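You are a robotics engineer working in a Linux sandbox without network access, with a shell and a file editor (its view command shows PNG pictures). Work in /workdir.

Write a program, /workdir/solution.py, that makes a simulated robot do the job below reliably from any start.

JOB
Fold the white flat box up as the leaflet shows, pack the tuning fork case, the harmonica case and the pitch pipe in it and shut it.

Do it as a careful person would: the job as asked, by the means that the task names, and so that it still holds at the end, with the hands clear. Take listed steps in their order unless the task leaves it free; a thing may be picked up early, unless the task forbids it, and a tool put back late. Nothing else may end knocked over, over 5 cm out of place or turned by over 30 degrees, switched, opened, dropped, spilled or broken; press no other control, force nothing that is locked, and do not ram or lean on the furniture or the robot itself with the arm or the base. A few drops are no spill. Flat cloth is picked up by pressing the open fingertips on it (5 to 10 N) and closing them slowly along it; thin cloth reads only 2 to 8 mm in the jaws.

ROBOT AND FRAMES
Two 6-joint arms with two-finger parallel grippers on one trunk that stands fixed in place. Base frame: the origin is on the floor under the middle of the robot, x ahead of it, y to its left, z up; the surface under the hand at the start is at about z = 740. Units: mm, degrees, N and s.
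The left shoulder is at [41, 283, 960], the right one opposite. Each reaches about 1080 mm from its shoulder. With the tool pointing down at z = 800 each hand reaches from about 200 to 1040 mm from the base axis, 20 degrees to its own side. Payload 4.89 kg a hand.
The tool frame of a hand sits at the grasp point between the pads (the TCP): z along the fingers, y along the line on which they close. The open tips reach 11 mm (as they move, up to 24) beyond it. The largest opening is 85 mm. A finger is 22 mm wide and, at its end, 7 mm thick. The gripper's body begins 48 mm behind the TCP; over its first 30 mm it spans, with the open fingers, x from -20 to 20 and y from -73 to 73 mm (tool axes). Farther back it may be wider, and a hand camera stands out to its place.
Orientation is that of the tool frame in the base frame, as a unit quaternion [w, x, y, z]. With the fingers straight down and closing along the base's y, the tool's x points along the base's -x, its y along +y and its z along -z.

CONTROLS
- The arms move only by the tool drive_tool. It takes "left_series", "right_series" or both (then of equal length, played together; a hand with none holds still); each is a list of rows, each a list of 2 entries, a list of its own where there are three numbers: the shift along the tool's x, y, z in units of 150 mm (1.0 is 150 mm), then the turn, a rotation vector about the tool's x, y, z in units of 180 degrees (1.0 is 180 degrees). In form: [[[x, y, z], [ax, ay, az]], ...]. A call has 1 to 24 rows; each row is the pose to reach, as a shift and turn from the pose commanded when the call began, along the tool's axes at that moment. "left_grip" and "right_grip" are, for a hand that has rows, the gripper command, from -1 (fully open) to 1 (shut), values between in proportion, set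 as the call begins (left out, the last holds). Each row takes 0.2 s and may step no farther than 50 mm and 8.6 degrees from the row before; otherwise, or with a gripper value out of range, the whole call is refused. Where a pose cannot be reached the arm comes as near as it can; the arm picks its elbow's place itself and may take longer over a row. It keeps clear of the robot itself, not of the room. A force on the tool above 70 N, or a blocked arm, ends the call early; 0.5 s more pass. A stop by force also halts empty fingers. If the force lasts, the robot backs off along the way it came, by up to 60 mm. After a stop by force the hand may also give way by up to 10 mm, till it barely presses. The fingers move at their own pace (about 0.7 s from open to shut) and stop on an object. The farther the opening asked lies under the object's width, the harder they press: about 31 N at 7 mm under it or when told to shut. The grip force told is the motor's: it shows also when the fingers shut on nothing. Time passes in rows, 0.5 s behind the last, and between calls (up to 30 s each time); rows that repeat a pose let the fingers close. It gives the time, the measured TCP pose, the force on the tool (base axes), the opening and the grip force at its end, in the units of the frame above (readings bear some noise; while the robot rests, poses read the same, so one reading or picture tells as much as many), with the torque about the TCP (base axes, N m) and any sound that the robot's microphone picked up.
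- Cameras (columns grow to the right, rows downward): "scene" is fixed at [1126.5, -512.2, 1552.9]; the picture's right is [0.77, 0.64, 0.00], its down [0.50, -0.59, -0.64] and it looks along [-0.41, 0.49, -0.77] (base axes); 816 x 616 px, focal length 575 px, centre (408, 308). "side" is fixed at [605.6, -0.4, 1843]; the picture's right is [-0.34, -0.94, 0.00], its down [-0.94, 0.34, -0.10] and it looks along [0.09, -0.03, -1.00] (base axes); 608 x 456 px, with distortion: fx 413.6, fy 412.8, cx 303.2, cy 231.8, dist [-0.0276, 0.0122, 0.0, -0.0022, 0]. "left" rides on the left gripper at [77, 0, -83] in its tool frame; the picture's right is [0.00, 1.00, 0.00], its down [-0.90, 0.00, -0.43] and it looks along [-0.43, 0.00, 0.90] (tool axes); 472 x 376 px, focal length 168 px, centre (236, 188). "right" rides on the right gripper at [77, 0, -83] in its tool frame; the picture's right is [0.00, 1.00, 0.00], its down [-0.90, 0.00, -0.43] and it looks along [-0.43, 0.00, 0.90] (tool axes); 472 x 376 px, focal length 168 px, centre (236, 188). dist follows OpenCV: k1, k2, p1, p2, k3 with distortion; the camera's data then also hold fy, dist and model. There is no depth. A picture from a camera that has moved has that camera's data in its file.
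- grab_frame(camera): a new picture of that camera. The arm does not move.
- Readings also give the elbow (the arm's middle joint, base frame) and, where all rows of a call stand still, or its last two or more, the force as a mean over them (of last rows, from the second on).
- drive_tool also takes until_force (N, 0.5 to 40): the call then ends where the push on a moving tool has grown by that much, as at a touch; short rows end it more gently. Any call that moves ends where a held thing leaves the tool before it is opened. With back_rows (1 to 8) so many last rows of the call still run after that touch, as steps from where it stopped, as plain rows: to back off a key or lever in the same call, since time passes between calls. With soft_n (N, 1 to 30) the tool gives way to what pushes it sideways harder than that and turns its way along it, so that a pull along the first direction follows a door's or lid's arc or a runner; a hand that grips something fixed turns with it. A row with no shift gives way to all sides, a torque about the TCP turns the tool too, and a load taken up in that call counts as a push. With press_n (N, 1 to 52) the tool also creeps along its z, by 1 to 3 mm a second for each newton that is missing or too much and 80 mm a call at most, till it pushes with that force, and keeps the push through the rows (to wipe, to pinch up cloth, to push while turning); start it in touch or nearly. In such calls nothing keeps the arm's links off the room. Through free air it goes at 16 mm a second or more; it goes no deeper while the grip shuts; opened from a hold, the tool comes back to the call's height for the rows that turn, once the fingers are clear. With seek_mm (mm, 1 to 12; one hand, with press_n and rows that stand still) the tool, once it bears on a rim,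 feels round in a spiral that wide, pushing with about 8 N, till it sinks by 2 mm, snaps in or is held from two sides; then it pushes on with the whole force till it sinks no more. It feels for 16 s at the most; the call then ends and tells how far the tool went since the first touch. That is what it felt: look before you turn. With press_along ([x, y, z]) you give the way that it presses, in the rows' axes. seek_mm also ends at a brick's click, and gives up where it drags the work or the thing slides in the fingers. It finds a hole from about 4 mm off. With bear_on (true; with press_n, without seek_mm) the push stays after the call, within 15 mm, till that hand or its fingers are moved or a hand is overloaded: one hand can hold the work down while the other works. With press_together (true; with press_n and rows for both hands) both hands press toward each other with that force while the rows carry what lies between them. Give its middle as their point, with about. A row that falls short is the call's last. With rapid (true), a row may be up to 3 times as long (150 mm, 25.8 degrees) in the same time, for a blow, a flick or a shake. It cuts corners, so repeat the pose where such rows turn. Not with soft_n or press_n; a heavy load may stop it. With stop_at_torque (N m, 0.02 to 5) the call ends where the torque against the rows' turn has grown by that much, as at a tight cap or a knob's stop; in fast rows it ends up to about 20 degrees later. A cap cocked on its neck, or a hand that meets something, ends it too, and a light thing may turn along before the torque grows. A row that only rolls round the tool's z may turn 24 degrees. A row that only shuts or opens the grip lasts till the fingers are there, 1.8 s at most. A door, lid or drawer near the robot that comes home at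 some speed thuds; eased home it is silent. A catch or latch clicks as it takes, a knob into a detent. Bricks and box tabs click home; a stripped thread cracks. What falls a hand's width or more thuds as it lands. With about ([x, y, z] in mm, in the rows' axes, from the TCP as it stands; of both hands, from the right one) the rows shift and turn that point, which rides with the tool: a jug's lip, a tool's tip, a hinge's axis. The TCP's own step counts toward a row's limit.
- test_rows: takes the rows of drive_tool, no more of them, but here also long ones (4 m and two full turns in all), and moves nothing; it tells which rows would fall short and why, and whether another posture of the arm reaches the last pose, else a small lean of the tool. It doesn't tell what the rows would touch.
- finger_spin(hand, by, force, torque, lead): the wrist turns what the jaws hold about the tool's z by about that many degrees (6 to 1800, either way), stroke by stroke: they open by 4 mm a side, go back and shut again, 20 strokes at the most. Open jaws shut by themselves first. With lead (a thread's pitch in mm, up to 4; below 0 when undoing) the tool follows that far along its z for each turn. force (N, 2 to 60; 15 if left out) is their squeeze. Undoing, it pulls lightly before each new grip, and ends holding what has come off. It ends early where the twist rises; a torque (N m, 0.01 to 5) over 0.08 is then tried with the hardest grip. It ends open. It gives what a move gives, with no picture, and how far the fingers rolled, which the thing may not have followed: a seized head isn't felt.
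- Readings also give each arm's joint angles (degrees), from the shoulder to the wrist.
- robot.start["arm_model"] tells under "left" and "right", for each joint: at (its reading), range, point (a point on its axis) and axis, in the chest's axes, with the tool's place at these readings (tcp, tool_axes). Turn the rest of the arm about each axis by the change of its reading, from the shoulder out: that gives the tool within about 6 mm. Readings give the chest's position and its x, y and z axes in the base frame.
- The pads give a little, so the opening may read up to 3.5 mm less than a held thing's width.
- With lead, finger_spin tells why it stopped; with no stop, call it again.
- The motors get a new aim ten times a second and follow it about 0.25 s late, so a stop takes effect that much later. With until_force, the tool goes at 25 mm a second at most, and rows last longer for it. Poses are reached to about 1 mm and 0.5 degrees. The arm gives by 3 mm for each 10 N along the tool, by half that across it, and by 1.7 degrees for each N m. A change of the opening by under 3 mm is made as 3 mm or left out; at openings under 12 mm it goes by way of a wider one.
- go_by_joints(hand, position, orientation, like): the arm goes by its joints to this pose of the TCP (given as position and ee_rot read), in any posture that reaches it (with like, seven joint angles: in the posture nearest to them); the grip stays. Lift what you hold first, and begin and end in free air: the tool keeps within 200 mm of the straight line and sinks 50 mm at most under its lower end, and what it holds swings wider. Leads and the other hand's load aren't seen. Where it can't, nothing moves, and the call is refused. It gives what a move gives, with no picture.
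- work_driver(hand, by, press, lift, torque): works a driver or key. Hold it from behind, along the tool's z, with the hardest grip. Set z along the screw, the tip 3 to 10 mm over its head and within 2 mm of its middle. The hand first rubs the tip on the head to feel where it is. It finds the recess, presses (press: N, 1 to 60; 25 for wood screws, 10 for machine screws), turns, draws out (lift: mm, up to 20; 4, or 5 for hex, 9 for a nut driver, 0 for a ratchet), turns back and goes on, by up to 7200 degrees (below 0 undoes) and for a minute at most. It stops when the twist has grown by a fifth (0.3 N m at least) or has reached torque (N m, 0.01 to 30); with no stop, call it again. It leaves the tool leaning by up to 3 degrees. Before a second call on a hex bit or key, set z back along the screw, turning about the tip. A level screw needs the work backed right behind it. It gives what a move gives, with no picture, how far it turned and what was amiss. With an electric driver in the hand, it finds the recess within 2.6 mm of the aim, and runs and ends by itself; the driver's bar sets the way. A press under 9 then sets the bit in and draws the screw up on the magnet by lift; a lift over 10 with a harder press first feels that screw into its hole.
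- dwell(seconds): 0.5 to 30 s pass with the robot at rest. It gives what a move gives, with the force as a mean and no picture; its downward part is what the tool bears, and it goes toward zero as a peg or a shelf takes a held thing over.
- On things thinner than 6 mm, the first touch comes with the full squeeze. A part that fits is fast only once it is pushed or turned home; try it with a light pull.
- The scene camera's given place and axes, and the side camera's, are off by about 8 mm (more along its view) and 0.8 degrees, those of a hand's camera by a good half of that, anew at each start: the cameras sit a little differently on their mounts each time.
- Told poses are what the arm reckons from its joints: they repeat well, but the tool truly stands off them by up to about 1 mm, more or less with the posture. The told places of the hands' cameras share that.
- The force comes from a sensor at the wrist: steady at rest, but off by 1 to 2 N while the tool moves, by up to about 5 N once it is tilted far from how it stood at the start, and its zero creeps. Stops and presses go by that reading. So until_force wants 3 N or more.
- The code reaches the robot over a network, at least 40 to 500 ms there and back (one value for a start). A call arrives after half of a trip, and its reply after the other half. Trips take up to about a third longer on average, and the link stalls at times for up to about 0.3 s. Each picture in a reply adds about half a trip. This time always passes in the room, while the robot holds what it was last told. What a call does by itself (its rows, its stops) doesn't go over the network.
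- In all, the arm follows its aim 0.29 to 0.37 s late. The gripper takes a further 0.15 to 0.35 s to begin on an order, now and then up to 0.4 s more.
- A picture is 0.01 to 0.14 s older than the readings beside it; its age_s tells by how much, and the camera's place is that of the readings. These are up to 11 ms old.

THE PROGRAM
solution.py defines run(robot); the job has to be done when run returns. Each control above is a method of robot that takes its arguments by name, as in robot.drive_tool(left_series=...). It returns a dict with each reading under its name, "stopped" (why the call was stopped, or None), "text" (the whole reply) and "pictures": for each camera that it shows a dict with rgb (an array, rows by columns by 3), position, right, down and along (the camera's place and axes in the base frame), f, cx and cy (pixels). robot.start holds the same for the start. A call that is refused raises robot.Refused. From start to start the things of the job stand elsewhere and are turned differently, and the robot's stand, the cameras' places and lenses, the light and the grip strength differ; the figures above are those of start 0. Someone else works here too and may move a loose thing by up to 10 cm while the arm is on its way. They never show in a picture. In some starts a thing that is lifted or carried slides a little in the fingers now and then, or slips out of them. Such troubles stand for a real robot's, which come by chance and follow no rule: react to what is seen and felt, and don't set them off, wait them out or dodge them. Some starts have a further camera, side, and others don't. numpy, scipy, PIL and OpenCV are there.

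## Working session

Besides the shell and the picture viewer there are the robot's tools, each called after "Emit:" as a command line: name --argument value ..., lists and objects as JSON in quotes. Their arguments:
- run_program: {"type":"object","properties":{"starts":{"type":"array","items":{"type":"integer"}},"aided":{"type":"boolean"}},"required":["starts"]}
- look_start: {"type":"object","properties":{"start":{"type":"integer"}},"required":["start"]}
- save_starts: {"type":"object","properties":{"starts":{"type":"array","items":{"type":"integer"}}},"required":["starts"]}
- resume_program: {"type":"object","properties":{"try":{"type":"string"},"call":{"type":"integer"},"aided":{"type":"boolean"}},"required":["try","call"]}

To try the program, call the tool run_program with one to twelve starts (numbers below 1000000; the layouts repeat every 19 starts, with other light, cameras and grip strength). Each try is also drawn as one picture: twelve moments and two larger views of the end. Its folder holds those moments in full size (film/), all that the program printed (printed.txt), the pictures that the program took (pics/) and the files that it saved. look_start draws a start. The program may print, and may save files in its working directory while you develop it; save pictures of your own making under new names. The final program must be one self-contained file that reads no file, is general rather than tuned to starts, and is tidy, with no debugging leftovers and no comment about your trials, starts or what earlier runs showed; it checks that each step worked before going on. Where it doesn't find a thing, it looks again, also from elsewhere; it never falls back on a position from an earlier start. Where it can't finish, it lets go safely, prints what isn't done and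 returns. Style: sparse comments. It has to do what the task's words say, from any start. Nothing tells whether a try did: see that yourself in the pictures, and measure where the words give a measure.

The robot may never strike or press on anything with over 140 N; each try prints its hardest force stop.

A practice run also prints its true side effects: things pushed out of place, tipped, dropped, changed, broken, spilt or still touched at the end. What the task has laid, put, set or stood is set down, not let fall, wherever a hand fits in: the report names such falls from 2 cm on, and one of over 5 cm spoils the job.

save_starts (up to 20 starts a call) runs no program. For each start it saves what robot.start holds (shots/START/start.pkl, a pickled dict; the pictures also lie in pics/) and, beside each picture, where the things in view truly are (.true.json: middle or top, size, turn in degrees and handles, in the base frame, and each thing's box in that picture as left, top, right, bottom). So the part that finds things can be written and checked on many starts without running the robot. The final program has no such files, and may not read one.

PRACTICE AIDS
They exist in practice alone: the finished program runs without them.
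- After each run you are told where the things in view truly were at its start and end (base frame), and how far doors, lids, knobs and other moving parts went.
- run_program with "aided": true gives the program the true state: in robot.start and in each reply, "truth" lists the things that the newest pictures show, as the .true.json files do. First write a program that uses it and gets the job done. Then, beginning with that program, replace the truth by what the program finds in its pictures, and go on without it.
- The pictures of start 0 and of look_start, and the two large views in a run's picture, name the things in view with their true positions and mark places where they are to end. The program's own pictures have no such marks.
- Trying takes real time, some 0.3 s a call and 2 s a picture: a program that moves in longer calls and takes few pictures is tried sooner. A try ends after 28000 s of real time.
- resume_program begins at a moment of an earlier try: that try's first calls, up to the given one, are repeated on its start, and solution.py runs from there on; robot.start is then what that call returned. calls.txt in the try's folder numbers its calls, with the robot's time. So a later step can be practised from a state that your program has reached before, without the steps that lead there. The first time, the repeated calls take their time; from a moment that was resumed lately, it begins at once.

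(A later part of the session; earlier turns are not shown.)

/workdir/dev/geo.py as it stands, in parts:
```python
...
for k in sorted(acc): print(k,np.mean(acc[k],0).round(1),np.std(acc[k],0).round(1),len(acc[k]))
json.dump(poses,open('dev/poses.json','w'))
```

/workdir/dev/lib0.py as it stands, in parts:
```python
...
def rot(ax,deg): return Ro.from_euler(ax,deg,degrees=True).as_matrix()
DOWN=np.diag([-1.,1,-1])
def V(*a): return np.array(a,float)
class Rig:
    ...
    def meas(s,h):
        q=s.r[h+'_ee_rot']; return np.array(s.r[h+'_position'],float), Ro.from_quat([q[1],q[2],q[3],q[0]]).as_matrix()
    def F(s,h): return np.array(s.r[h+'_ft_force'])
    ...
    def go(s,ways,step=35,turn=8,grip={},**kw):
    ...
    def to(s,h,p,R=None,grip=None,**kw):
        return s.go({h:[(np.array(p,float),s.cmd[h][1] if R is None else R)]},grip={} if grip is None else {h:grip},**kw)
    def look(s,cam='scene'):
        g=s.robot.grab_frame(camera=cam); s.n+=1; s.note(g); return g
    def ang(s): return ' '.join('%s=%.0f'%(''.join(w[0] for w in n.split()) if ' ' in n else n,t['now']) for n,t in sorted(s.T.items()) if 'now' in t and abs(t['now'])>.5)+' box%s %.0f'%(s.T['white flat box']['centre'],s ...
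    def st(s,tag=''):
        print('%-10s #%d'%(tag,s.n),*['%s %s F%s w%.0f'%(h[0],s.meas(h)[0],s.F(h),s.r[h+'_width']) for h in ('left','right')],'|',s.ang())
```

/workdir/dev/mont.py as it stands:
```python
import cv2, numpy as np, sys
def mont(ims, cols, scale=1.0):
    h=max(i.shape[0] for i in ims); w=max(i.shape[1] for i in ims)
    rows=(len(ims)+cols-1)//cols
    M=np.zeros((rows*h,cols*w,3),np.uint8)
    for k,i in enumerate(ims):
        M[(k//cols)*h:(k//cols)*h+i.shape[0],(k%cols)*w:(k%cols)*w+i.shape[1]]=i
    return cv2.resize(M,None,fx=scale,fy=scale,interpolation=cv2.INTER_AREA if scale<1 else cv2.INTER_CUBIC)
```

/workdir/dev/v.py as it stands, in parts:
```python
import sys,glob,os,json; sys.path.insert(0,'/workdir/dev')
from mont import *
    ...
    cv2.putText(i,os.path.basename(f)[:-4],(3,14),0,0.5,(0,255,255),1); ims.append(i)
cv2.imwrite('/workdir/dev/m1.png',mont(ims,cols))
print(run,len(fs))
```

Emit:
run_program --starts '[0]' --aided true

```text
start 0: the program ran to its end; ended at 84 s after 30 calls; force stops 0; side effects: music carton is still touched; picture: runs/005_start0/film.png
truly, at the start (base frame, mm): white flat box middle [808.0, -11.0, 741.0], turned 2.0 degrees; tuning fork case middle [805.0, 409.0, 750.0], turned 58.0 degrees; white flat box inside top [808.0, -9.0, 743.0], turned 2.0 degrees; harmonica case middle [864.0, -349.0, 752.0], turned -27.0 degrees; pitch pipe middle [667.0, -214.0, 749.0], turned 57.0 degrees; white flat box left lid wing middle [689.0, 194.0, 741.0], turned to 0.0 degrees (shut 90.0, open 0.0); white flat box left back ear middle [683.0, 89.0, 741.0], turned to 0.0 degrees (shut 90.0, open 0.0); white flat box lid middle [800.0, 195.0, 741.0], turned to 0.0 degrees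 (shut 90.0, open 0.0); white flat box lid flap middle [796.0, 291.0, 741.0], turned to 0.0 degrees (shut 90.0, open 0.0); white flat box back wall middle [804.0, 95.0, 741.0], turned to -0.0 degrees (shut 90.0, open 0.0); white flat box left front ear middle [692.0, -123.0, 741.0], turned to -0.0 degrees (shut 90.0, open 0.0); white flat box left side middle [688.0, -16.0, 741.0], turned to 0.0 degrees (shut 90.0, open 0.0); white flat box inner wall middle [815.0, -171.0, 741.0], turned to 0.0 degrees (shut 90.0, open 0.0); white flat box wall top middle [814.0, -144.0, 741.0], turned to -0.0 degrees (shut 90.0, open 0.0); white flat box front wall middle [813.0, -117.0, 741.0], turned to -0.0 degrees (shut 90.0, open 0.0); white flat box right lid wing middle [910.0, 203.0, 741.0], turned to 0.0 degrees (shut 90.0, open 0.0)
truly, at the end (base frame, mm): white flat box middle [810.0, -11.0, 741.0], turned 2.0 degrees; tuning fork case middle [805.0, 409.0, 750.0], turned 58.0 degrees; white flat box inside top [810.0, -9.0, 743.0], turned 2.0 degrees; harmonica case middle [864.0, -349.0, 752.0], turned -27.0 degrees; pitch pipe middle [667.0, -214.0, 749.0], turned 57.0 degrees; white flat box left side middle [689.0, -15.0, 742.0], turned to 1.3 degrees (shut 90.0, open 0.0); white flat box back wall middle [806.0, 95.0, 741.0], turned to 0.0 degrees (shut 90.0, open 0.0); white flat box right side middle [931.0, -7.0, 741.0], turned to 0.0 degrees (shut 90.0, open 0.0); white flat box left front ear middle [693.0, -122.0, 742.0], turned to -0.0 degrees (shut 90.0, open 0.0); white flat box right back ear middle [927.0, 98.0, 742.0], turned to 0.0 degrees (shut 90.0, open 0.0); white flat box left back ear middle [686.0, 90.0, 742.0], turned to 0.0 degrees (shut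 90.0, open 0.0); white flat box front wall middle [814.0, -117.0, 742.0], turned to 0.0 degrees (shut 90.0, open 0.0); white flat box right front ear middle [934.0, -114.0, 742.0], turned to -0.0 degrees (shut 90.0, open 0.0); white flat box wall top middle [815.0, -144.0, 742.0], turned to -0.0 degrees (shut 90.0, open 0.0); white flat box lid middle [803.0, 195.0, 742.0], turned to -0.0 degrees (shut 90.0, open 0.0); white flat box right lid wing middle [913.0, 202.0, 742.0], turned to 0.0 degrees (shut 90.0, open 0.0)
truly, parts that move: white flat box left lid wing turns from 90 (shut) to 0 (open) degrees: 0 at the start, 0 to 0 on the way, 0 at the end; white flat box left back ear turns from 90 (shut) to 0 (open) degrees: 0 at the start, 0 to 0 on the way, 0 at the end; white flat box lid turns from 90 (shut) to 0 (open) degrees: 0 at the start, 0 to 0 on the way, -0 at the end; white flat box lid flap turns from 90 (shut) to 0 (open) degrees: 0 at the start, 0 to 0 on the way, 0 at the end; white flat box back wall turns from 90 (shut) to 0 (open) degrees: -0 at the start, -0 to -0 on the way, 0 at the end; white flat box left front ear turns from 90 (shut) to 0 (open) degrees: -0 at the start, -0 to -0 on the way, -0 at the end; white flat box left side turns from 90 (shut) to 0 (open) degrees: 0 at the start, 0 to 1.3 on the way, 1.3 at the end; white flat box inner wall turns from 90 (shut) to 0 (open) degrees: 0 at the start, 0 to 0 on the way, -0 at the end
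 768.8] F[-4.1  0.9 24.3] w0 r [690.3 -33.3 803.4] F[-0.1 -0.1  1.2] w0 | ls=1 box[809.0, -11.0, 741.0] 2
rel        #12 l [848.1  23.3 768.8] F[-3.7  0.5 24.1] w0 r [665.4 -34.2 778.6] F[-0.1  0.4  1.5] w0 | ls=1 box[809.0, -11.0, 741.0] 2
at 90      #13 l [848.2  23.3 768.8] F[-3.6  0.6 24.2] w0 r [700.4 -33.7 804.2] F[-0.3  0.3  0.7] w0 | ls=1 box[809.0, -11.0, 741.0] 2
dwell      #14 l [848.2  23.3 768.8] F[-3.4  0.7 23.9] w0 r [700.2 -33.6 804.1] F[-0.1  0.1  1. ] w0 | ls=1 box[809.0, -11.0, 741.0] 2
rel        #15 l [848.3  23.3 768.8] F[-3.6  0.8 24.4] w0 r [665.1 -34.6 778.5] F[0.8 0.2 0.9] w0 | ls=1 box[809.0, -11.0, 741.0] 2
at 110     #16 l [848.3  23.3 768.8] F[-3.2  0.6 24.2] w0 r [712.9 -32.5 802.5] F[0.  0.5 0.8] w0 | ls=1 box[809.0, -11.0, 741.0] 2
dwell      #17 l [848.4  23.3 768.8] F[-3.1  0.6 23.8] w0 r [712.9 -32.4 802.6] F[0.5 0.1 0.8] w0 | ls=1 box[809.0, -11.0, 741.0] 2
rel        #18 l [848.4  23.3 768.8] F[-2.9  0.5 24.3] w0 r [665.6 -34.7 778.4] F[0.6 0.9 1.2] w0 | ls=1 box[809.0, -11.0, 741.0] 2
at 130     #19 l [848.6  23.4 768.9] F[-2.8  0.7 24.3] w0 r [724.6 -31.9 796.6] F[-0.2  0.3  1. ] w0 | ls=1 box[810.0, -11.0, 741.0] 2
dwell      #20 l [848.6  23.4 768.9] F[-2.6  0.6 23.8] w0 r [724.5 -31.8 796.8] F[-0.3  0.4  1.2] w0 | ls=1 box[810.0, -11.0, 741.0] 2
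rel        #21 l [848.7  23.4 768.9] F[-2.3  0.6 23.9] w0 r [664.9 -34.5 778.2] F[ 0.7 -0.7  0.4] w0 | ls=1 box[810.0, -11.0, 741.0] 2
at 150     #22 l [848.7  23.4 768.9] F[-2.3  0.5 23.8] w0 r [733.6 -31.9 787.3] F[0.  0.6 1.2] w0 | ls=1 box[810.0, -11.0, 741.0] 2
dwell      #23 l [848.8  23.4 768.9] F[-2.2  0.5 23.6] w0 r [733.6 -31.8 787.5] F[0.3 0.5 1.3] w0 | ls=1 box[810.0, -11.0, 741.0] 2
rel        #24 l [848.8  23.4 768.9] F[-2.   0.5 24. ] w0 r [665.5 -34.7 777.8] F[0.6 0.4 0.8] w0 | ls=1 box[810.0, -11.0, 741.0] 2
at 170     #25 l [848.9  23.4 768.9] F[-1.9  0.7 24.2] w0 r [738.7 -31.9 774.7] F[0.4 0.5 1.1] w0 | ls=1 box[810.0, -11.0, 741.0] 2
dwell      #26 l [848.9  23.4 768.9] F[-1.7  0.1 23.7] w0 r [738.6 -31.8 774.7] F[0.1 0.4 1.2] w0 | ls=1 box[810.0, -11.0, 741.0] 2
rel        #27 l [848.9  23.4 768.9] F[-1.6  0.3 23.9] w0 r [665.7 -34.9 778.6] F[0.  0.3 1.3] w0 | ls=1 box[810.0, -11.0, 741.0] 2
look       #28 l [848.9  23.4 768.9] F[-1.6  0.3 23.9] w0 r [665.7 -34.9 778.6] F[0.  0.3 1.3] w0 | ls=1 box[810.0, -11.0, 741.0] 2
later      #29 l [848.9  23.4 768.9] F[-1.6  0.3 23.9] w0 r [665.7 -34.9 778.6] F[0.  0.3 1.3] w0 | ls=1 box[810.0, -11.0, 741.0] 2
```

```bash
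cd /workdir; cat runs/005*/printed.txt | cut -c1-200
```

```text
pre        #1 l [847.3  23.6 801.3] F[ 0.4  0.5 -0.6] w0 r [648.5 -16.9 799.9] F[-0.4  0.1  0.6] w0 |  box[808.0, -11.0, 741.0] 2
hold       #3 l [847.3  23.4 768.9] F[-6.3  1.3 24.7] w0 r [647.6 -16.8 800.3] F[0.3 0.  0.5] w0 |  box[808.0, -11.0, 741.0] 2
low        #4 l [847.4  23.3 768.9] F[-6.1  1.3 25.1] w0 r [647.7 -16.9 765.2] F[ 0.4 -0.4  0.7] w0 |  box[809.0, -11.0, 741.0] 2
edge       #5 l [847.5  23.3 768.9] F[-5.2  0.9 24.2] w0 r [653.4 -16.6 764.9] F[-5.1 -0.7  1. ] w0 |  box[809.0, -11.0, 741.0] 2
True
30         #6 l [847.8  23.3 768.9] F[-4.8  0.9 24.5] w0 r [660.6 -16.3 787.5] F[-0.1 -0.5  0.3] w0 | ls=1 box[809.0, -11.0, 741.0] 2
30         #7 l [847.8  23.3 768.9] F[-4.8  0.9 24.5] w0 r [660.6 -16.3 787.5] F[-0.1 -0.5  0.3] w0 | ls=1 box[809.0, -11.0, 741.0] 2
60         #8 l [847.8  23.3 768.9] F[-4.6  0.9 24.5] w0 r [677.  -16.3 786.1] F[-0.5  0.   0.5] w0 | ls=1 box[809.0, -11.0, 741.0] 2
rel        #9 l [847.9  23.3 768.8] F[-4.3  1.1 24.2] w0 r [646.5 -16.8 771.7] F[0.2 0.7 0. ] w0 | ls=1 box[809.0, -11.0, 741.0] 2
at 75      #10 l [848.   23.3 768.8] F[-4.3  0.9 24.5] w0 r [690.4 -33.4 803.3] F[-0.1  0.   0.9] w0 | ls=1 box[809.0, -11.0, 741.0] 2
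dwell      #11 l [848.   23.3 768.8] F[-4.1  0.9 24.3] w0 r [690.3 -33.3 803.4] F[-0.1 -0.1  1.2] w0 | ls=1 box[809.0, -11.0, 741.0] 2
rel        #12 l [848.1  23.3 768.8] F[-3.7  0.5 24.1] w0 r [665.4 -34.2 778.6] F[-0.1  0.4  1.5] w0 | ls=1 box[809.0, -11.0, 741.0] 2
at 90      #13 l [848.2  23.3 768.8] F[-3.6  0.6 24.2] w0 r [700.4 -33.7 804.2] F[-0.3  0.3  0.7] w0 | ls=1 box[809.0, -11.0, 741.0] 2
dwell      #14 l [848.2  23.3 768.8] F[-3.4  0.7 23.9] w0 r [700.2 -33.6 804.1] F[-0.1  0.1  1. ] w0 | ls=1 box[809.0, -11.0, 741.0] 2
rel        #15 l [848.3  23.3 768.8] F[-3.6  0.8 24.4] w0 r [665.1 -34.6 778.5] F[0.8 0.2 0.9] w0 | ls=1 box[809.0, -11.0, 741.0] 2
at 110     #16 l [848.3  23.3 768.8] F[-3.2  0.6 24.2] w0 r [712.9 -32.5 802.5] F[0.  0.5 0.8] w0 | ls=1 box[809.0, -11.0, 741.0] 2
dwell      #17 l [848.4  23.3 768.8] F[-3.1  0.6 23.8] w0 r [712.9 -32.4 802.6] F[0.5 0.1 0.8] w0 | ls=1 box[809.0, -11.0, 741.0] 2
rel        #18 l [848.4  23.3 768.8] F[-2.9  0.5 24.3] w0 r [665.6 -34.7 778.4] F[0.6 0.9 1.2] w0 | ls=1 box[809.0, -11.0, 741.0] 2
at 130     #19 l [848.6  23.4 768.9] F[-2.8  0.7 24.3] w0 r [724.6 -31.9 796.6] F[-0.2  0.3  1. ] w0 | ls=1 box[810.0, -11.0, 741.0] 2
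dwell      #20 l [848.6  23.4 768.9] F[-2.6  0.6 23.8] w0 r [724.5 -31.8 796.8] F[-0.3  0.4  1.2] w0 | ls=1 box[810.0, -11.0, 741.0] 2
rel        #21 l [848.7  23.4 768.9] F[-2.3  0.6 23.9] w0 r [664.9 -34.5 778.2] F[ 0.7 -0.7  0.4] w0 | ls=1 box[810.0, -11.0, 741.0] 2
at 150     #22 l [848.7  23.4 768.9] F[-2.3  0.5 23.8] w0 r [733.6 -31.9 787.3] F[0.  0.6 1.2] w0 | ls=1 box[810.0, -11.0, 741.0] 2
dwell      #23 l [848.8  23.4 768.9] F[-2.2  0.5 23.6] w0 r [733.6 -31.8 787.5] F[0.3 0.5 1.3] w0 | ls=1 box[810.0, -11.0, 741.0] 2
rel        #24 l [848.8  23.4 768.9] F[-2.   0.5 24. ] w0 r [665.5 -34.7 777.8] F[0.6 0.4 0.8] w0 | ls=1 box[810.0, -11.0, 741.0] 2
at 170     #25 l [848.9  23.4 768.9] F[-1.9  0.7 24.2] w0 r [738.7 -31.9 774.7] F[0.4 0.5 1.1] w0 | ls=1 box[810.0, -11.0, 741.0] 2
dwell      #26 l [848.9  23.4 768.9] F[-1.7  0.1 23.7] w0 r [738.6 -31.8 774.7] F[0.1 0.4 1.2] w0 | ls=1 box[810.0, -11.0, 741.0] 2
rel        #27 l [848.9  23.4 768.9] F[-1.6  0.3 23.9] w0 r [665.7 -34.9 778.6] F[0.  0.3 1.3] w0 | ls=1 box[810.0, -11.0, 741.0] 2
look       #28 l [848.9  23.4 768.9] F[-1.6  0.3 23.9] w0 r [665.7 -34.9 778.6] F[0.  0.3 1.3] w0 | ls=1 box[810.0, -11.0, 741.0] 2
later      #29 l [848.9  23.4 768.9] F[-1.6  0.3 23.9] w0 r [665.7 -34.9 778.6] F[0.  0.3 1.3] w0 | ls=1 box[810.0, -11.0, 741.0] 2
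```

Emit:
save_starts --starts '[19,38,57,76]'

```text
shots/19: start.pkl, pics/000_scene.true.json, pics/000_right.true.json, pics/000_left.true.json, pics/000_side.true.json
shots/38: start.pkl, pics/000_scene.true.json, pics/000_right.true.json, pics/000_left.true.json, pics/000_side.true.json
shots/57: start.pkl, pics/000_scene.true.json, pics/000_right.true.json, pics/000_left.true.json, pics/000_side.true.json
shots/76: start.pkl, pics/000_scene.true.json, pics/000_right.true.json, pics/000_left.true.json, pics/000_side.true.json
```

```bash
cd /workdir; python3 -c "
import pickle,json
for s in (0,19,38,57,76):
    d=pickle.load(open(f'shots/{s}/start.pkl','rb'))
    T={t['name']:t for t in json.load(open(f'shots/{s}/pics/000_scene.true.json'))['things']}
    print(s,list(d['pictures']),d['left_position'],d['pictures']['scene']['position'],d['pictures']['scene']['f'],d['pictures']['left']['f'],T['white flat box']['centre'],T['white flat box']['yaw'],T['white flat box']['size'],T['pitch pipe']['centre'])
"
```

```text
0 ['scene', 'right', 'left', 'side'] [636.0, 203.2, 983.5] [1126.5 -512.2 1552.9] 575.0 168.2 [808.0, -11.0, 741.0] 2.0 [193.0, 163.0, 3.0] [667.0, -214.0, 749.0]
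19 ['scene', 'right', 'left', 'side'] [515.4, 220.0, 1014.5] [ 434.7  542.6 1650.4] 684.8 168.2 [808.0, -11.0, 741.0] 2.0 [193.0, 163.0, 3.0] [667.0, -214.0, 749.0]
38 ['scene', 'right', 'left', 'side'] [509.0, 234.5, 1013.2] [ 464.6  594.4 1624.1] 669.2 168.2 [808.0, -11.0, 741.0] 2.0 [193.0, 163.0, 3.0] [667.0, -214.0, 749.0]
57 ['scene', 'right', 'left', 'side'] [533.5, 174.4, 1008.7] [ 538.6  613.7 1632.5] 641.3 168.2 [808.0, -11.0, 741.0] 2.0 [193.0, 163.0, 3.0] [667.0, -214.0, 749.0]
76 ['scene', 'right', 'left', 'side'] [568.8, 261.1, 1074.3] [ 355.1 1010.  1675.9] 846.2 168.2 [808.0, -11.0, 741.0] 2.0 [193.0, 163.0, 3.0] [667.0, -214.0, 749.0]
```

```bash
cd /workdir && python3 - <<'EOF'
s=open('dev/lib0.py').read()
i=s.index("    def st(s")
s=s[:i]+"""    def st(s,tag='',hands=('right',)):
        print('%-8s #%d'%(tag,s.n),*['%s %s F%s'%(h[0],s.meas(h)[0],s.F(h)) for h in hands],'|',s.ang())
"""
s=s.replace("+' box%s %.0f'%(s.T['white flat box']['centre'],s.T['white flat box']['yaw'])","+' box%s %.0f'%(np.array(s.T['white flat box']['centre'],int),s.T['white flat box']['yaw'])")
open('dev/lib0.py','w').write(s)
EOF
cat > dev/e1.py <<'EOF'
def run(robot):
    g=Rig(robot)
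    var=int(robot.start['left_position'][0]<600)
    c=V(808.3,-10.7,740); A=rot('z',2.3)
    B=lambda u,v,z: c+A@V(u,v,z)
    RL=A@rot('x',-30)@rot('z',-90)@DOWN
    def tcp(p,R): return p-R@V(0,0,24.2)
    if var==0: RR=A@DOWN; off=11; tip=24.2; w=0
    else: RR=A@rot('y',-3)@rot('z',90)@DOWN; off=-42.5; tip=13; w=85
    g.go({'left':[(tcp(B(40,20,14),RL),RL)],'right':[(B(-149-off,0,45),RR)]},grip={'left':0,'right':w},step=45)
    g.go({'left':[g.cmd['left']]*4},press_n=35,press_along=(RL.T@V(0,0,-1)).tolist(),bear_on=True); g.st('hold',('left',))
    g.to('right',B(-149-off,0,tip+4),step=15)
    g.to('right',B(-149-off,0,tip-4),step=2,until_force=4); g.st('table')
    z0=g.meas('right')[0][2]-740
    g.to('right',B(-140-off,0,z0),step=1.5,until_force=4); g.st('edge')
    u0=(A.T@(g.meas('right')[0]-c))[0]; g.cmd['right']=(B(u0,0,z0),RR)
    L=48.2; ls=lambda: g.T['left side']['now']
    for pen in (2.2,3.2,4.5):
        def P(h): return B(u0+pen+L-np.sqrt(L*L-h*h),0,z0+h)
        g.to('right',P(0),step=2); g.st('pen%.1f'%pen)
        g.go({'right':[(P(h),RR) for h in (2,4,6)]}); g.st('h6')
        if ls()>3:
            g.go({'right':[(P(h),RR) for h in (9,12,15)]}); g.st('h15')
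            g.go({'right':[(P(h),RR) for h in (19,23)]}); g.st('h23')
        if ls()>20: break
        g.go({'right':[(B(u0-4,0,z0+6),RR),(B(u0-4,0,z0),RR)]})
    else: return
    g.to('right',g.cmd['right'][0]+A@V(-12,0,0),step=10); g.st('rel')
    if var: return
    RR2=A@rot('x',20)@DOWN
    def Q(a):
        r=38; a=np.radians(a); return tcp(B(-96.5-r*np.cos(a)-1.5*np.sin(a)-11,-10,4+r*np.sin(a)-1.5*np.cos(a)),RR2)
    lo=10
    g.to('right',Q(-5)+A@V(-12,0,4),RR2)
    for top in (60,90,115,140,165):
        arc=[(Q(a),RR2) for a in list(range(lo,top,15))+[top]]
        g.go({'right':arc},step=12); g.st('at %d'%top)
        lo=max(lo,top-75)
        g.go({'right':[(Q(a),RR2) for a in list(range(top,lo,-20))+[lo]]},step=15); g.st('rel')
    g.look(); g.st('look')
EOF
cat dev/lib0.py dev/e1.py > solution.py
```

```text
(no output)
```

Emit:
run_program --starts '[0,19]' --aided true

```text
start 0: the program ran to its end; ended at 31 s after 20 calls; force stops 0; side effects: music carton is still touched; picture: runs/007_start0/film.png
truly, at the start (base frame, mm): white flat box middle [808.0, -11.0, 741.0], turned 2.0 degrees; tuning fork case middle [805.0, 409.0, 750.0], turned 58.0 degrees; white flat box inside top [808.0, -9.0, 743.0], turned 2.0 degrees; harmonica case middle [864.0, -349.0, 752.0], turned -27.0 degrees; pitch pipe middle [667.0, -214.0, 749.0], turned 57.0 degrees; white flat box left lid wing middle [689.0, 194.0, 741.0], turned to 0.0 degrees (shut 90.0, open 0.0); white flat box left back ear middle [683.0, 89.0, 741.0], turned to 0.0 degrees (shut 90.0, open 0.0); white flat box lid middle [800.0, 195.0, 741.0], turned to 0.0 degrees (shut 90.0, open 0.0); white flat box lid flap middle [796.0, 291.0, 741.0], turned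 to 0.0 degrees (shut 90.0, open 0.0); white flat box back wall middle [804.0, 95.0, 741.0], turned to -0.0 degrees (shut 90.0, open 0.0); white flat box left front ear middle [692.0, -123.0, 741.0], turned to -0.0 degrees (shut 90.0, open 0.0); white flat box left side middle [688.0, -16.0, 741.0], turned to 0.0 degrees (shut 90.0, open 0.0); white flat box inner wall middle [815.0, -171.0, 741.0], turned to 0.0 degrees (shut 90.0, open 0.0); white flat box wall top middle [814.0, -144.0, 741.0], turned to -0.0 degrees (shut 90.0, open 0.0); white flat box front wall middle [813.0, -117.0, 741.0], turned to -0.0 degrees (shut 90.0, open 0.0); white flat box right lid wing middle [910.0, 203.0, 741.0], turned to 0.0 degrees (shut 90.0, open 0.0)
truly, at the end (base frame, mm): white flat box middle [811.0, -11.0, 741.0], turned 2.0 degrees; tuning fork case middle [805.0, 409.0, 750.0], turned 58.0 degrees; white flat box inside top [811.0, -10.0, 743.0], turned 2.0 degrees; harmonica case middle [864.0, -349.0, 752.0], turned -27.0 degrees; pitch pipe middle [667.0, -214.0, 749.0], turned 57.0 degrees; white flat box left side middle [690.0, -16.0, 742.0], turned to 0.0 degrees (shut 90.0, open 0.0); white flat box back wall middle [807.0, 94.0, 741.0], turned to 0.0 degrees (shut 90.0, open 0.0); white flat box right side middle [931.0, -6.0, 741.0], turned to 0.0 degrees (shut 90.0, open 0.0); white flat box right back ear middle [927.0, 99.0, 742.0], turned to 0.0 degrees (shut 90.0, open 0.0); white flat box left back ear middle [686.0, 89.0, 742.0], turned to 0.0 degrees (shut 90.0, open 0.0); white flat box left front ear middle [695.0, -124.0, 742.0], turned to 0.0 degrees (shut 90.0, open 0.0); white flat box front wall middle [815.0, -117.0, 742.0], turned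 to -0.0 degrees (shut 90.0, open 0.0); white flat box right front ear middle [936.0, -114.0, 742.0], turned to 0.0 degrees (shut 90.0, open 0.0); white flat box wall top middle [816.0, -144.0, 742.0], turned to -0.0 degrees (shut 90.0, open 0.0); white flat box lid middle [802.0, 195.0, 742.0], turned to -0.0 degrees (shut 90.0, open 0.0); white flat box right lid wing middle [913.0, 202.0, 742.0], turned to 0.0 degrees (shut 90.0, open 0.0)
truly, parts that move: white flat box left lid wing turns from 90 (shut) to 0 (open) degrees: 0 at the start, 0 to 0 on the way, 0 at the end; white flat box left back ear turns from 90 (shut) to 0 (open) degrees: 0 at the start, 0 to 0 on the way, 0 at the end; white flat box lid turns from 90 (shut) to 0 (open) degrees: 0 at the start, 0 to 0 on the way, -0 at the end; white flat box lid flap turns from 90 (shut) to 0 (open) degrees: 0 at the start, 0 to 0 on the way, 0 at the end; white flat box back wall turns from 90 (shut) to 0 (open) degrees: -0 at the start, -0 to -0 on the way, 0 at the end; white flat box left front ear turns from 90 (shut) to 0 (open) degrees: -0 at the start, -0 to -0 on the way, 0 at the end; white flat box left side turns from 90 (shut) to 0 (open) degrees: 0 at the start, 0 to 5.2 on the way, 0 at the end; white flat box inner wall turns from 90 (shut) to 0 (open) degrees: 0 at the start, 0 to 0 on the way, 0 at the end
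hold     #2 l [847.3  23.5 768.9] F[-8.6  1.9 29.4] |  box[808 -11 741] 2
   ! ["stopped in row 4 (right hand): the force on the tool changed by as much as was asked; the commanded pose now lies on the row's line, as far along as t"]
table    #4 r [648.6 -17.  764.1] F[ 0.7 -0.3  1. ] |  box[809 -11 741] 2
   ! ["stopped in row 6 (right hand): the force on the tool changed by as much as was asked; the commanded pose now lies on the row's line, as far along as t"]
edge     #5 r [653.4 -16.5 764.1] F[-2.8  1.1  1.3] |  box[809 -11 741] 2
pen2.2   #6 r [653.7 -16.5 764.1] F[-7.4  0.6  2.5] |  box[809 -11 741] 2
h6       #7 r [654.5 -16.8 768.6] F[-6.   0.  -1.2] | ls=5 box[810 -11 741] 2
h15      #8 r [657.9 -16.6 778.6] F[0.2 0.1 0.7] |  box[810 -11 741] 2
h23      #9 r [661.3 -16.4 787.2] F[-0.1  0.   0.2] |  box[810 -11 741] 2
pen3.2   #11 r [654.5 -16.6 764. ] F[-6.3  0.4  1.5] |  box[810 -11 741] 2
h6       #12 r [655.1 -16.7 768.3] F[-5.2  0.4 -1.5] | ls=5 box[810 -11 741] 2
h15      #13 r [659.1 -16.9 778.4] F[-0.5  0.8  0.1] |  box[810 -11 741] 2
h23      #14 r [662.7 -16.3 786.8] F[ 0.1  0.1 -0.2] |  box[810 -11 741] 2
pen4.5   #16 r [655.2 -16.4 764.2] F[-8.7 -2.1  2.9] |  box[810 -11 741] 2
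h6       #17 r [655.5 -16.5 767.8] F[-8.8  0.  -0.9] | ls=4 box[811 -11 741] 2
h15      #18 r [660.6 -16.5 778.4] F[-0.1  0.6  0.2] |  box[811 -11 741] 2
h23      #19 r [663.6 -16.7 786.9] F[-0.2  0.2  0.3] |  box[811 -11 741] 2

start 19: the program ran to its end; ended at 33 s after 20 calls; force stops 0; side effects: music carton is still touched; picture: runs/007_start19/film.png
truly, at the start (base frame, mm): white flat box middle [808.0, -11.0, 741.0], turned 2.0 degrees; tuning fork case middle [805.0, 409.0, 750.0], turned 58.0 degrees; white flat box inside top [808.0, -9.0, 743.0], turned 2.0 degrees; harmonica case middle [864.0, -349.0, 752.0], turned -27.0 degrees; pitch pipe middle [667.0, -214.0, 749.0], turned 57.0 degrees; white flat box left front ear middle [692.0, -123.0, 741.0], turned to -0.0 degrees (shut 90.0, open 0.0); white flat box inner wall middle [815.0, -171.0, 741.0], turned to 0.0 degrees (shut 90.0, open 0.0); white flat box left lid wing middle [689.0, 194.0, 741.0], turned to 0.0 degrees (shut 90.0, open 0.0); white flat box wall top middle [814.0, -144.0, 741.0], turned to -0.0 degrees (shut 90.0, open 0.0); white flat box front wall middle [813.0, -117.0, 741.0], turned to -0.0 degrees (shut 90.0, open 0.0); white flat box left back ear middle [683.0, 89.0, 741.0], turned to 0.0 degrees (shut 90.0, open 0.0); white flat box left side middle [688.0, -16.0, 741.0], turned to 0.0 degrees (shut 90.0, open 0.0); white flat box lid middle [800.0, 195.0, 741.0], turned to 0.0 degrees (shut 90.0, open 0.0); white flat box lid flap middle [796.0, 291.0, 741.0], turned to 0.0 degrees (shut 90.0, open 0.0); white flat box back wall middle [804.0, 95.0, 741.0], turned to -0.0 degrees (shut 90.0, open 0.0); white flat box right front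 ear middle [933.0, -113.0, 741.0], turned to -0.0 degrees (shut 90.0, open 0.0)
truly, at the end (base frame, mm): white flat box middle [811.0, -11.0, 741.0], turned 2.0 degrees; tuning fork case middle [805.0, 409.0, 750.0], turned 58.0 degrees; white flat box inside top [811.0, -9.0, 743.0], turned 2.0 degrees; harmonica case middle [864.0, -349.0, 752.0], turned -27.0 degrees; pitch pipe middle [667.0, -214.0, 749.0], turned 57.0 degrees; white flat box left side middle [691.0, -16.0, 744.0], turned to 7.1 degrees (shut 90.0, open 0.0); white flat box back wall middle [807.0, 95.0, 742.0], turned to 0.0 degrees (shut 90.0, open 0.0); white flat box right side middle [932.0, -6.0, 742.0], turned to 0.0 degrees (shut 90.0, open 0.0); white flat box left back ear middle [687.0, 89.0, 744.0], turned to 0.0 degrees (shut 90.0, open 0.0); white flat box right back ear middle [927.0, 99.0, 742.0], turned to 0.0 degrees (shut 90.0, open 0.0); white flat box left front ear middle [695.0, -123.0, 744.0], turned to 0.0 degrees (shut 90.0, open 0.0); white flat box front wall middle [815.0, -117.0, 742.0], turned to 0.0 degrees (shut 90.0, open 0.0); white flat box right front ear middle [936.0, -114.0, 742.0], turned to 0.0 degrees (shut 90.0, open 0.0); white flat box wall top middle [816.0, -144.0, 742.0], turned to -0.0 degrees (shut 90.0, open 0.0); white flat box lid middle [803.0, 195.0, 742.0], turned to -0.0 degrees (shut 90.0, open 0.0); white flat box right lid wing middle [913.0, 202.0, 742.0], turned to 0.0 degrees (shut 90.0, open 0.0)
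truly, parts that move: white flat box left front ear turns from 90 (shut) to 0 (open) degrees: -0 at the start, -0 to -0 on the way, 0 at the end; white flat box inner wall turns from 90 (shut) to 0 (open) degrees: 0 at the start, 0 to 0 on the way, -0 at the end; white flat box left lid wing turns from 90 (shut) to 0 (open) degrees: 0 at the start, 0 to 0 on the way, 0 at the end; white flat box wall top turns from 90 (shut) to 0 (open) degrees: -0 at the start, -0 to -0 on the way, -0 at the end; white flat box front wall turns from 90 (shut) to 0 (open) degrees: -0 at the start, -0 to -0 on the way, 0 at the end; white flat box left back ear turns from 90 (shut) to 0 (open) degrees: 0 at the start, 0 to 0 on the way, 0 at the end; white flat box left side turns from 90 (shut) to 0 (open) degrees: 0 at the start, 0 to 25.9 on the way, 7.1 at the end; white flat box lid turns from 90 (shut) to 0 (open) degrees: 0 at the start, 0 to 0 on the way, -0 at the end
hold     #2 l [847.1  23.  768.5] F[-10.2   0.6  29.8] |  box[808 -11 741] 2
   ! ["stopped in row 4 (right hand): the force on the tool changed by as much as was asked; the commanded pose now lies on the row's line, as far along as t"]
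table    #4 r [702.3 -14.  753.3] F[-0.3 -0.8  1. ] |  box[809 -11 741] 2
   ! ["stopped in row 6 (right hand): the force on the tool changed by as much as was asked; the commanded pose now lies on the row's line, as far along as t"]
edge     #5 r [707.2 -14.6 753.4] F[-0.8 -1.1  0.6] |  box[809 -11 741] 2
pen2.2   #6 r [707.5 -14.3 753.3] F[-4.7 -1.1  0.6] |  box[809 -11 741] 2
h6       #7 r [708.  -14.4 757.5] F[-3.5 -0.8 -1.7] | ls=5 box[809 -11 741] 2
h15      #8 r [711.9 -14.6 768.3] F[ 0.2 -0.1 -0.6] |  box[810 -11 741] 2
h23      #9 r [715.5 -13.9 776.5] F[-0.5 -0.5 -0.5] |  box[810 -11 741] 2
pen3.2   #11 r [708.4 -14.3 753. ] F[-6.9 -2.3  1.1] |  box[810 -11 741] 2
h6       #12 r [708.8 -14.4 757.5] F[-6.6 -1.7 -1.3] | ls=5 box[810 -11 741] 2
h15      #13 r [710.6 -14.4 765.4] F[-7.4 -1.1 -2.9] | ls=15 box[810 -11 741] 2
h23      #14 r [716.4 -13.8 776.3] F[-0.2 -0.3 -0.6] |  box[810 -11 741] 2
pen4.5   #16 r [708.9 -14.5 753. ] F[-10.6  -1.3   1.2] |  box[810 -11 741] 2
h6       #17 r [709.7 -14.4 757.2] F[-9.9 -1.4 -1.4] | ls=5 box[811 -11 741] 2
h15      #18 r [711.  -14.2 765.3] F[-7.7 -0.6 -3.2] | ls=15 box[811 -11 741] 2
h23      #19 r [714.8 -14.2 774.3] F[-8.  -0.9 -1.7] | ls=26 box[811 -11 741] 2
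rel      #20 r [706.2 -15.1 776.3] F[-0.3 -0.1 -0.1] | ls=7 box[811 -11 741] 2
```

```bash
cd /workdir; ls -ld --time-style=full-iso runs/00[67]*/{solution.py,printed.txt,film} | cut -c40-; cat runs/00[67]*/printed.txt | cut -c1-140
```

```text
8 09:18:33.317415678 +0000 runs/007_start0/film
8 09:16:43.217311075 +0000 runs/007_start0/printed.txt
8 09:13:24.051010064 +0000 runs/007_start0/solution.py
8 09:18:10.909414607 +0000 runs/007_start19/film
8 09:16:50.471632235 +0000 runs/007_start19/printed.txt
8 09:13:23.468459266 +0000 runs/007_start19/solution.py
hold     #2 l [847.3  23.5 768.9] F[-8.6  1.9 29.4] |  box[808 -11 741] 2
   ! ["stopped in row 4 (right hand): the force on the tool changed by as much as was asked; the commanded pose now lies on the row's line, 
table    #4 r [648.6 -17.  764.1] F[ 0.7 -0.3  1. ] |  box[809 -11 741] 2
   ! ["stopped in row 6 (right hand): the force on the tool changed by as much as was asked; the commanded pose now lies on the row's line, 
edge     #5 r [653.4 -16.5 764.1] F[-2.8  1.1  1.3] |  box[809 -11 741] 2
pen2.2   #6 r [653.7 -16.5 764.1] F[-7.4  0.6  2.5] |  box[809 -11 741] 2
h6       #7 r [654.5 -16.8 768.6] F[-6.   0.  -1.2] | ls=5 box[810 -11 741] 2
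h15      #8 r [657.9 -16.6 778.6] F[0.2 0.1 0.7] |  box[810 -11 741] 2
h23      #9 r [661.3 -16.4 787.2] F[-0.1  0.   0.2] |  box[810 -11 741] 2
pen3.2   #11 r [654.5 -16.6 764. ] F[-6.3  0.4  1.5] |  box[810 -11 741] 2
h6       #12 r [655.1 -16.7 768.3] F[-5.2  0.4 -1.5] | ls=5 box[810 -11 741] 2
h15      #13 r [659.1 -16.9 778.4] F[-0.5  0.8  0.1] |  box[810 -11 741] 2
h23      #14 r [662.7 -16.3 786.8] F[ 0.1  0.1 -0.2] |  box[810 -11 741] 2
pen4.5   #16 r [655.2 -16.4 764.2] F[-8.7 -2.1  2.9] |  box[810 -11 741] 2
h6       #17 r [655.5 -16.5 767.8] F[-8.8  0.  -0.9] | ls=4 box[811 -11 741] 2
h15      #18 r [660.6 -16.5 778.4] F[-0.1  0.6  0.2] |  box[811 -11 741] 2
h23      #19 r [663.6 -16.7 786.9] F[-0.2  0.2  0.3] |  box[811 -11 741] 2
hold     #2 l [847.1  23.  768.5] F[-10.2   0.6  29.8] |  box[808 -11 741] 2
   ! ["stopped in row 4 (right hand): the force on the tool changed by as much as was asked; the commanded pose now lies on the row's line, 
table    #4 r [702.3 -14.  753.3] F[-0.3 -0.8  1. ] |  box[809 -11 741] 2
   ! ["stopped in row 6 (right hand): the force on the tool changed by as much as was asked; the commanded pose now lies on the row's line, 
edge     #5 r [707.2 -14.6 753.4] F[-0.8 -1.1  0.6] |  box[809 -11 741] 2
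pen2.2   #6 r [707.5 -14.3 753.3] F[-4.7 -1.1  0.6] |  box[809 -11 741] 2
h6       #7 r [708.  -14.4 757.5] F[-3.5 -0.8 -1.7] | ls=5 box[809 -11 741] 2
h15      #8 r [711.9 -14.6 768.3] F[ 0.2 -0.1 -0.6] |  box[810 -11 741] 2
h23      #9 r [715.5 -13.9 776.5] F[-0.5 -0.5 -0.5] |  box[810 -11 741] 2
pen3.2   #11 r [708.4 -14.3 753. ] F[-6.9 -2.3  1.1] |  box[810 -11 741] 2
h6       #12 r [708.8 -14.4 757.5] F[-6.6 -1.7 -1.3] | ls=5 box[810 -11 741] 2
h15      #13 r [710.6 -14.4 765.4] F[-7.4 -1.1 -2.9] | ls=15 box[810 -11 741] 2
h23      #14 r [716.4 -13.8 776.3] F[-0.2 -0.3 -0.6] |  box[810 -11 741] 2
pen4.5   #16 r [708.9 -14.5 753. ] F[-10.6  -1.3   1.2] |  box[810 -11 741] 2
h6       #17 r [709.7 -14.4 757.2] F[-9.9 -1.4 -1.4] | ls=5 box[811 -11 741] 2
h15      #18 r [711.  -14.2 765.3] F[-7.7 -0.6 -3.2] | ls=15 box[811 -11 741] 2
h23      #19 r [714.8 -14.2 774.3] F[-8.  -0.9 -1.7] | ls=26 box[811 -11 741] 2
rel      #20 r [706.2 -15.1 776.3] F[-0.3 -0.1 -0.1] | ls=7 box[811 -11 741] 2
```

```bash
cd /workdir && cat > dev/rect.py <<'EOF'
import numpy as np,cv2,pickle,json,sys
sys.path.insert(0,'/workdir/dev')
from mont import mont
def project(cam,P):
    d=P-np.array(cam['position']); z=d@np.array(cam['along']); x=d@np.array(cam['right'])/z; y=d@np.array(cam['down'])/z
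    if 'dist' in cam:
        k1,k2,p1,p2,k3=cam['dist']; r2=x*x+y*y; k=1+r2*(k1+r2*(k2+r2*k3))
        x,y=x*k+2*p1*x*y+p2*(r2+2*x*x),y*k+p1*(r2+2*y*y)+2*p2*x*y
    return np.stack([np.where(z>1,cam['f']*x+cam['cx']-.5,-99),cam.get('fy',cam['f'])*y+cam['cy']-.5],-1)
def warp(cam,P):
    q=project(cam,P).astype(np.float32); return cv2.remap(cam['rgb'],q[...,0],q[...,1],cv2.INTER_CUBIC)
if __name__=='__main__':
    ims=[]
    for s in range(19):
        d=pickle.load(open(f'shots/{s}/start.pkl','rb'))
        X,Y=np.meshgrid(np.arange(1300,380,-3.),np.arange(750,-750,-3.),indexing='ij')
        im=warp(d['pictures']['side'],np.stack([X,Y,X*0+740],-1))[...,::-1].copy()
        for x in range(400,1300,100):
            r=int((1300-x)/3); cv2.line(im,(0,r),(25,r),(0,255,255)); cv2.line(im,(245,r),(255,r),(0,0,255)); cv2.putText(im,str(x),(26,r+4),0,.35,(0,255,255))
        cv2.putText(im,str(s),(440,30),0,1,(0,255,255),2); ims.append(im)
    cv2.imwrite('dev/m1.png',mont(ims,4))
    poses=json.load(open('dev/poses.json')); acc=[]
    for s in range(19):
        d=pickle.load(open(f'shots/{s}/start.pkl','rb')); c,a=poses[str(s)]
        U,Vv=np.meshgrid(np.arange(-160,160,1/3),np.arange(-200,340,1/3),indexing='ij')
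        P=np.stack([c[0]+U*np.cos(a)-Vv*np.sin(a),c[1]+U*np.sin(a)+Vv*np.cos(a),U*0+743],-1)
        if s in (1,3,4,6,7,8,11,15,16,0): acc.append(cv2.cvtColor(warp(d['pictures']['scene'],P),cv2.COLOR_RGB2GRAY).astype(np.float32))
    ref=acc[2]; out=[]
    for a in acc:
        W=np.eye(3,dtype=np.float32)
        sm=lambda i,s: cv2.GaussianBlur(i,(0,0),s)
        try:
            for sg in (12,3): _,W=cv2.findTransformECC(sm(ref,sg),sm(a,sg),W,cv2.MOTION_HOMOGRAPHY,(3,40,1e-5),None,1)
            out.append((cv2.warpPerspective(a,W,a.shape[::-1],flags=cv2.WARP_INVERSE_MAP|cv2.INTER_CUBIC),W))
        except Exception as e: print('skip')
    m=np.mean([o for o,_ in out],0); W=np.mean([w for _,w in out],0)
    m=cv2.warpPerspective(m,W,m.shape[::-1],flags=cv2.INTER_CUBIC); np.save('dev/blank.npy',m)
    im=cv2.cvtColor(np.clip((m-80)*1.9,0,255).astype(np.uint8),cv2.COLOR_GRAY2BGR)
    for v in range(-200,340,20): cv2.line(im,((v+200)*3,0),((v+200)*3,960),(255,120,0),1) if v%100==0 else cv2.line(im,((v+200)*3,0),((v+200)*3,15),(255,120,0),1); cv2.putText(im,str(v),((v+200)*3-10,28),0,.4,(0,255,255))
    for u in range(-160,160,20): cv2.line(im,(0,(u+160)*3),(1620 if u%100==0 else 15,(u+160)*3),(255,120,0),1); cv2.putText(im,str(u),(16,(u+160)*3+4),0,.4,(0,255,255))
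    cv2.imwrite('dev/m2.png',im)
EOF
python3 dev/rect.py
```

```text
(no output)
```

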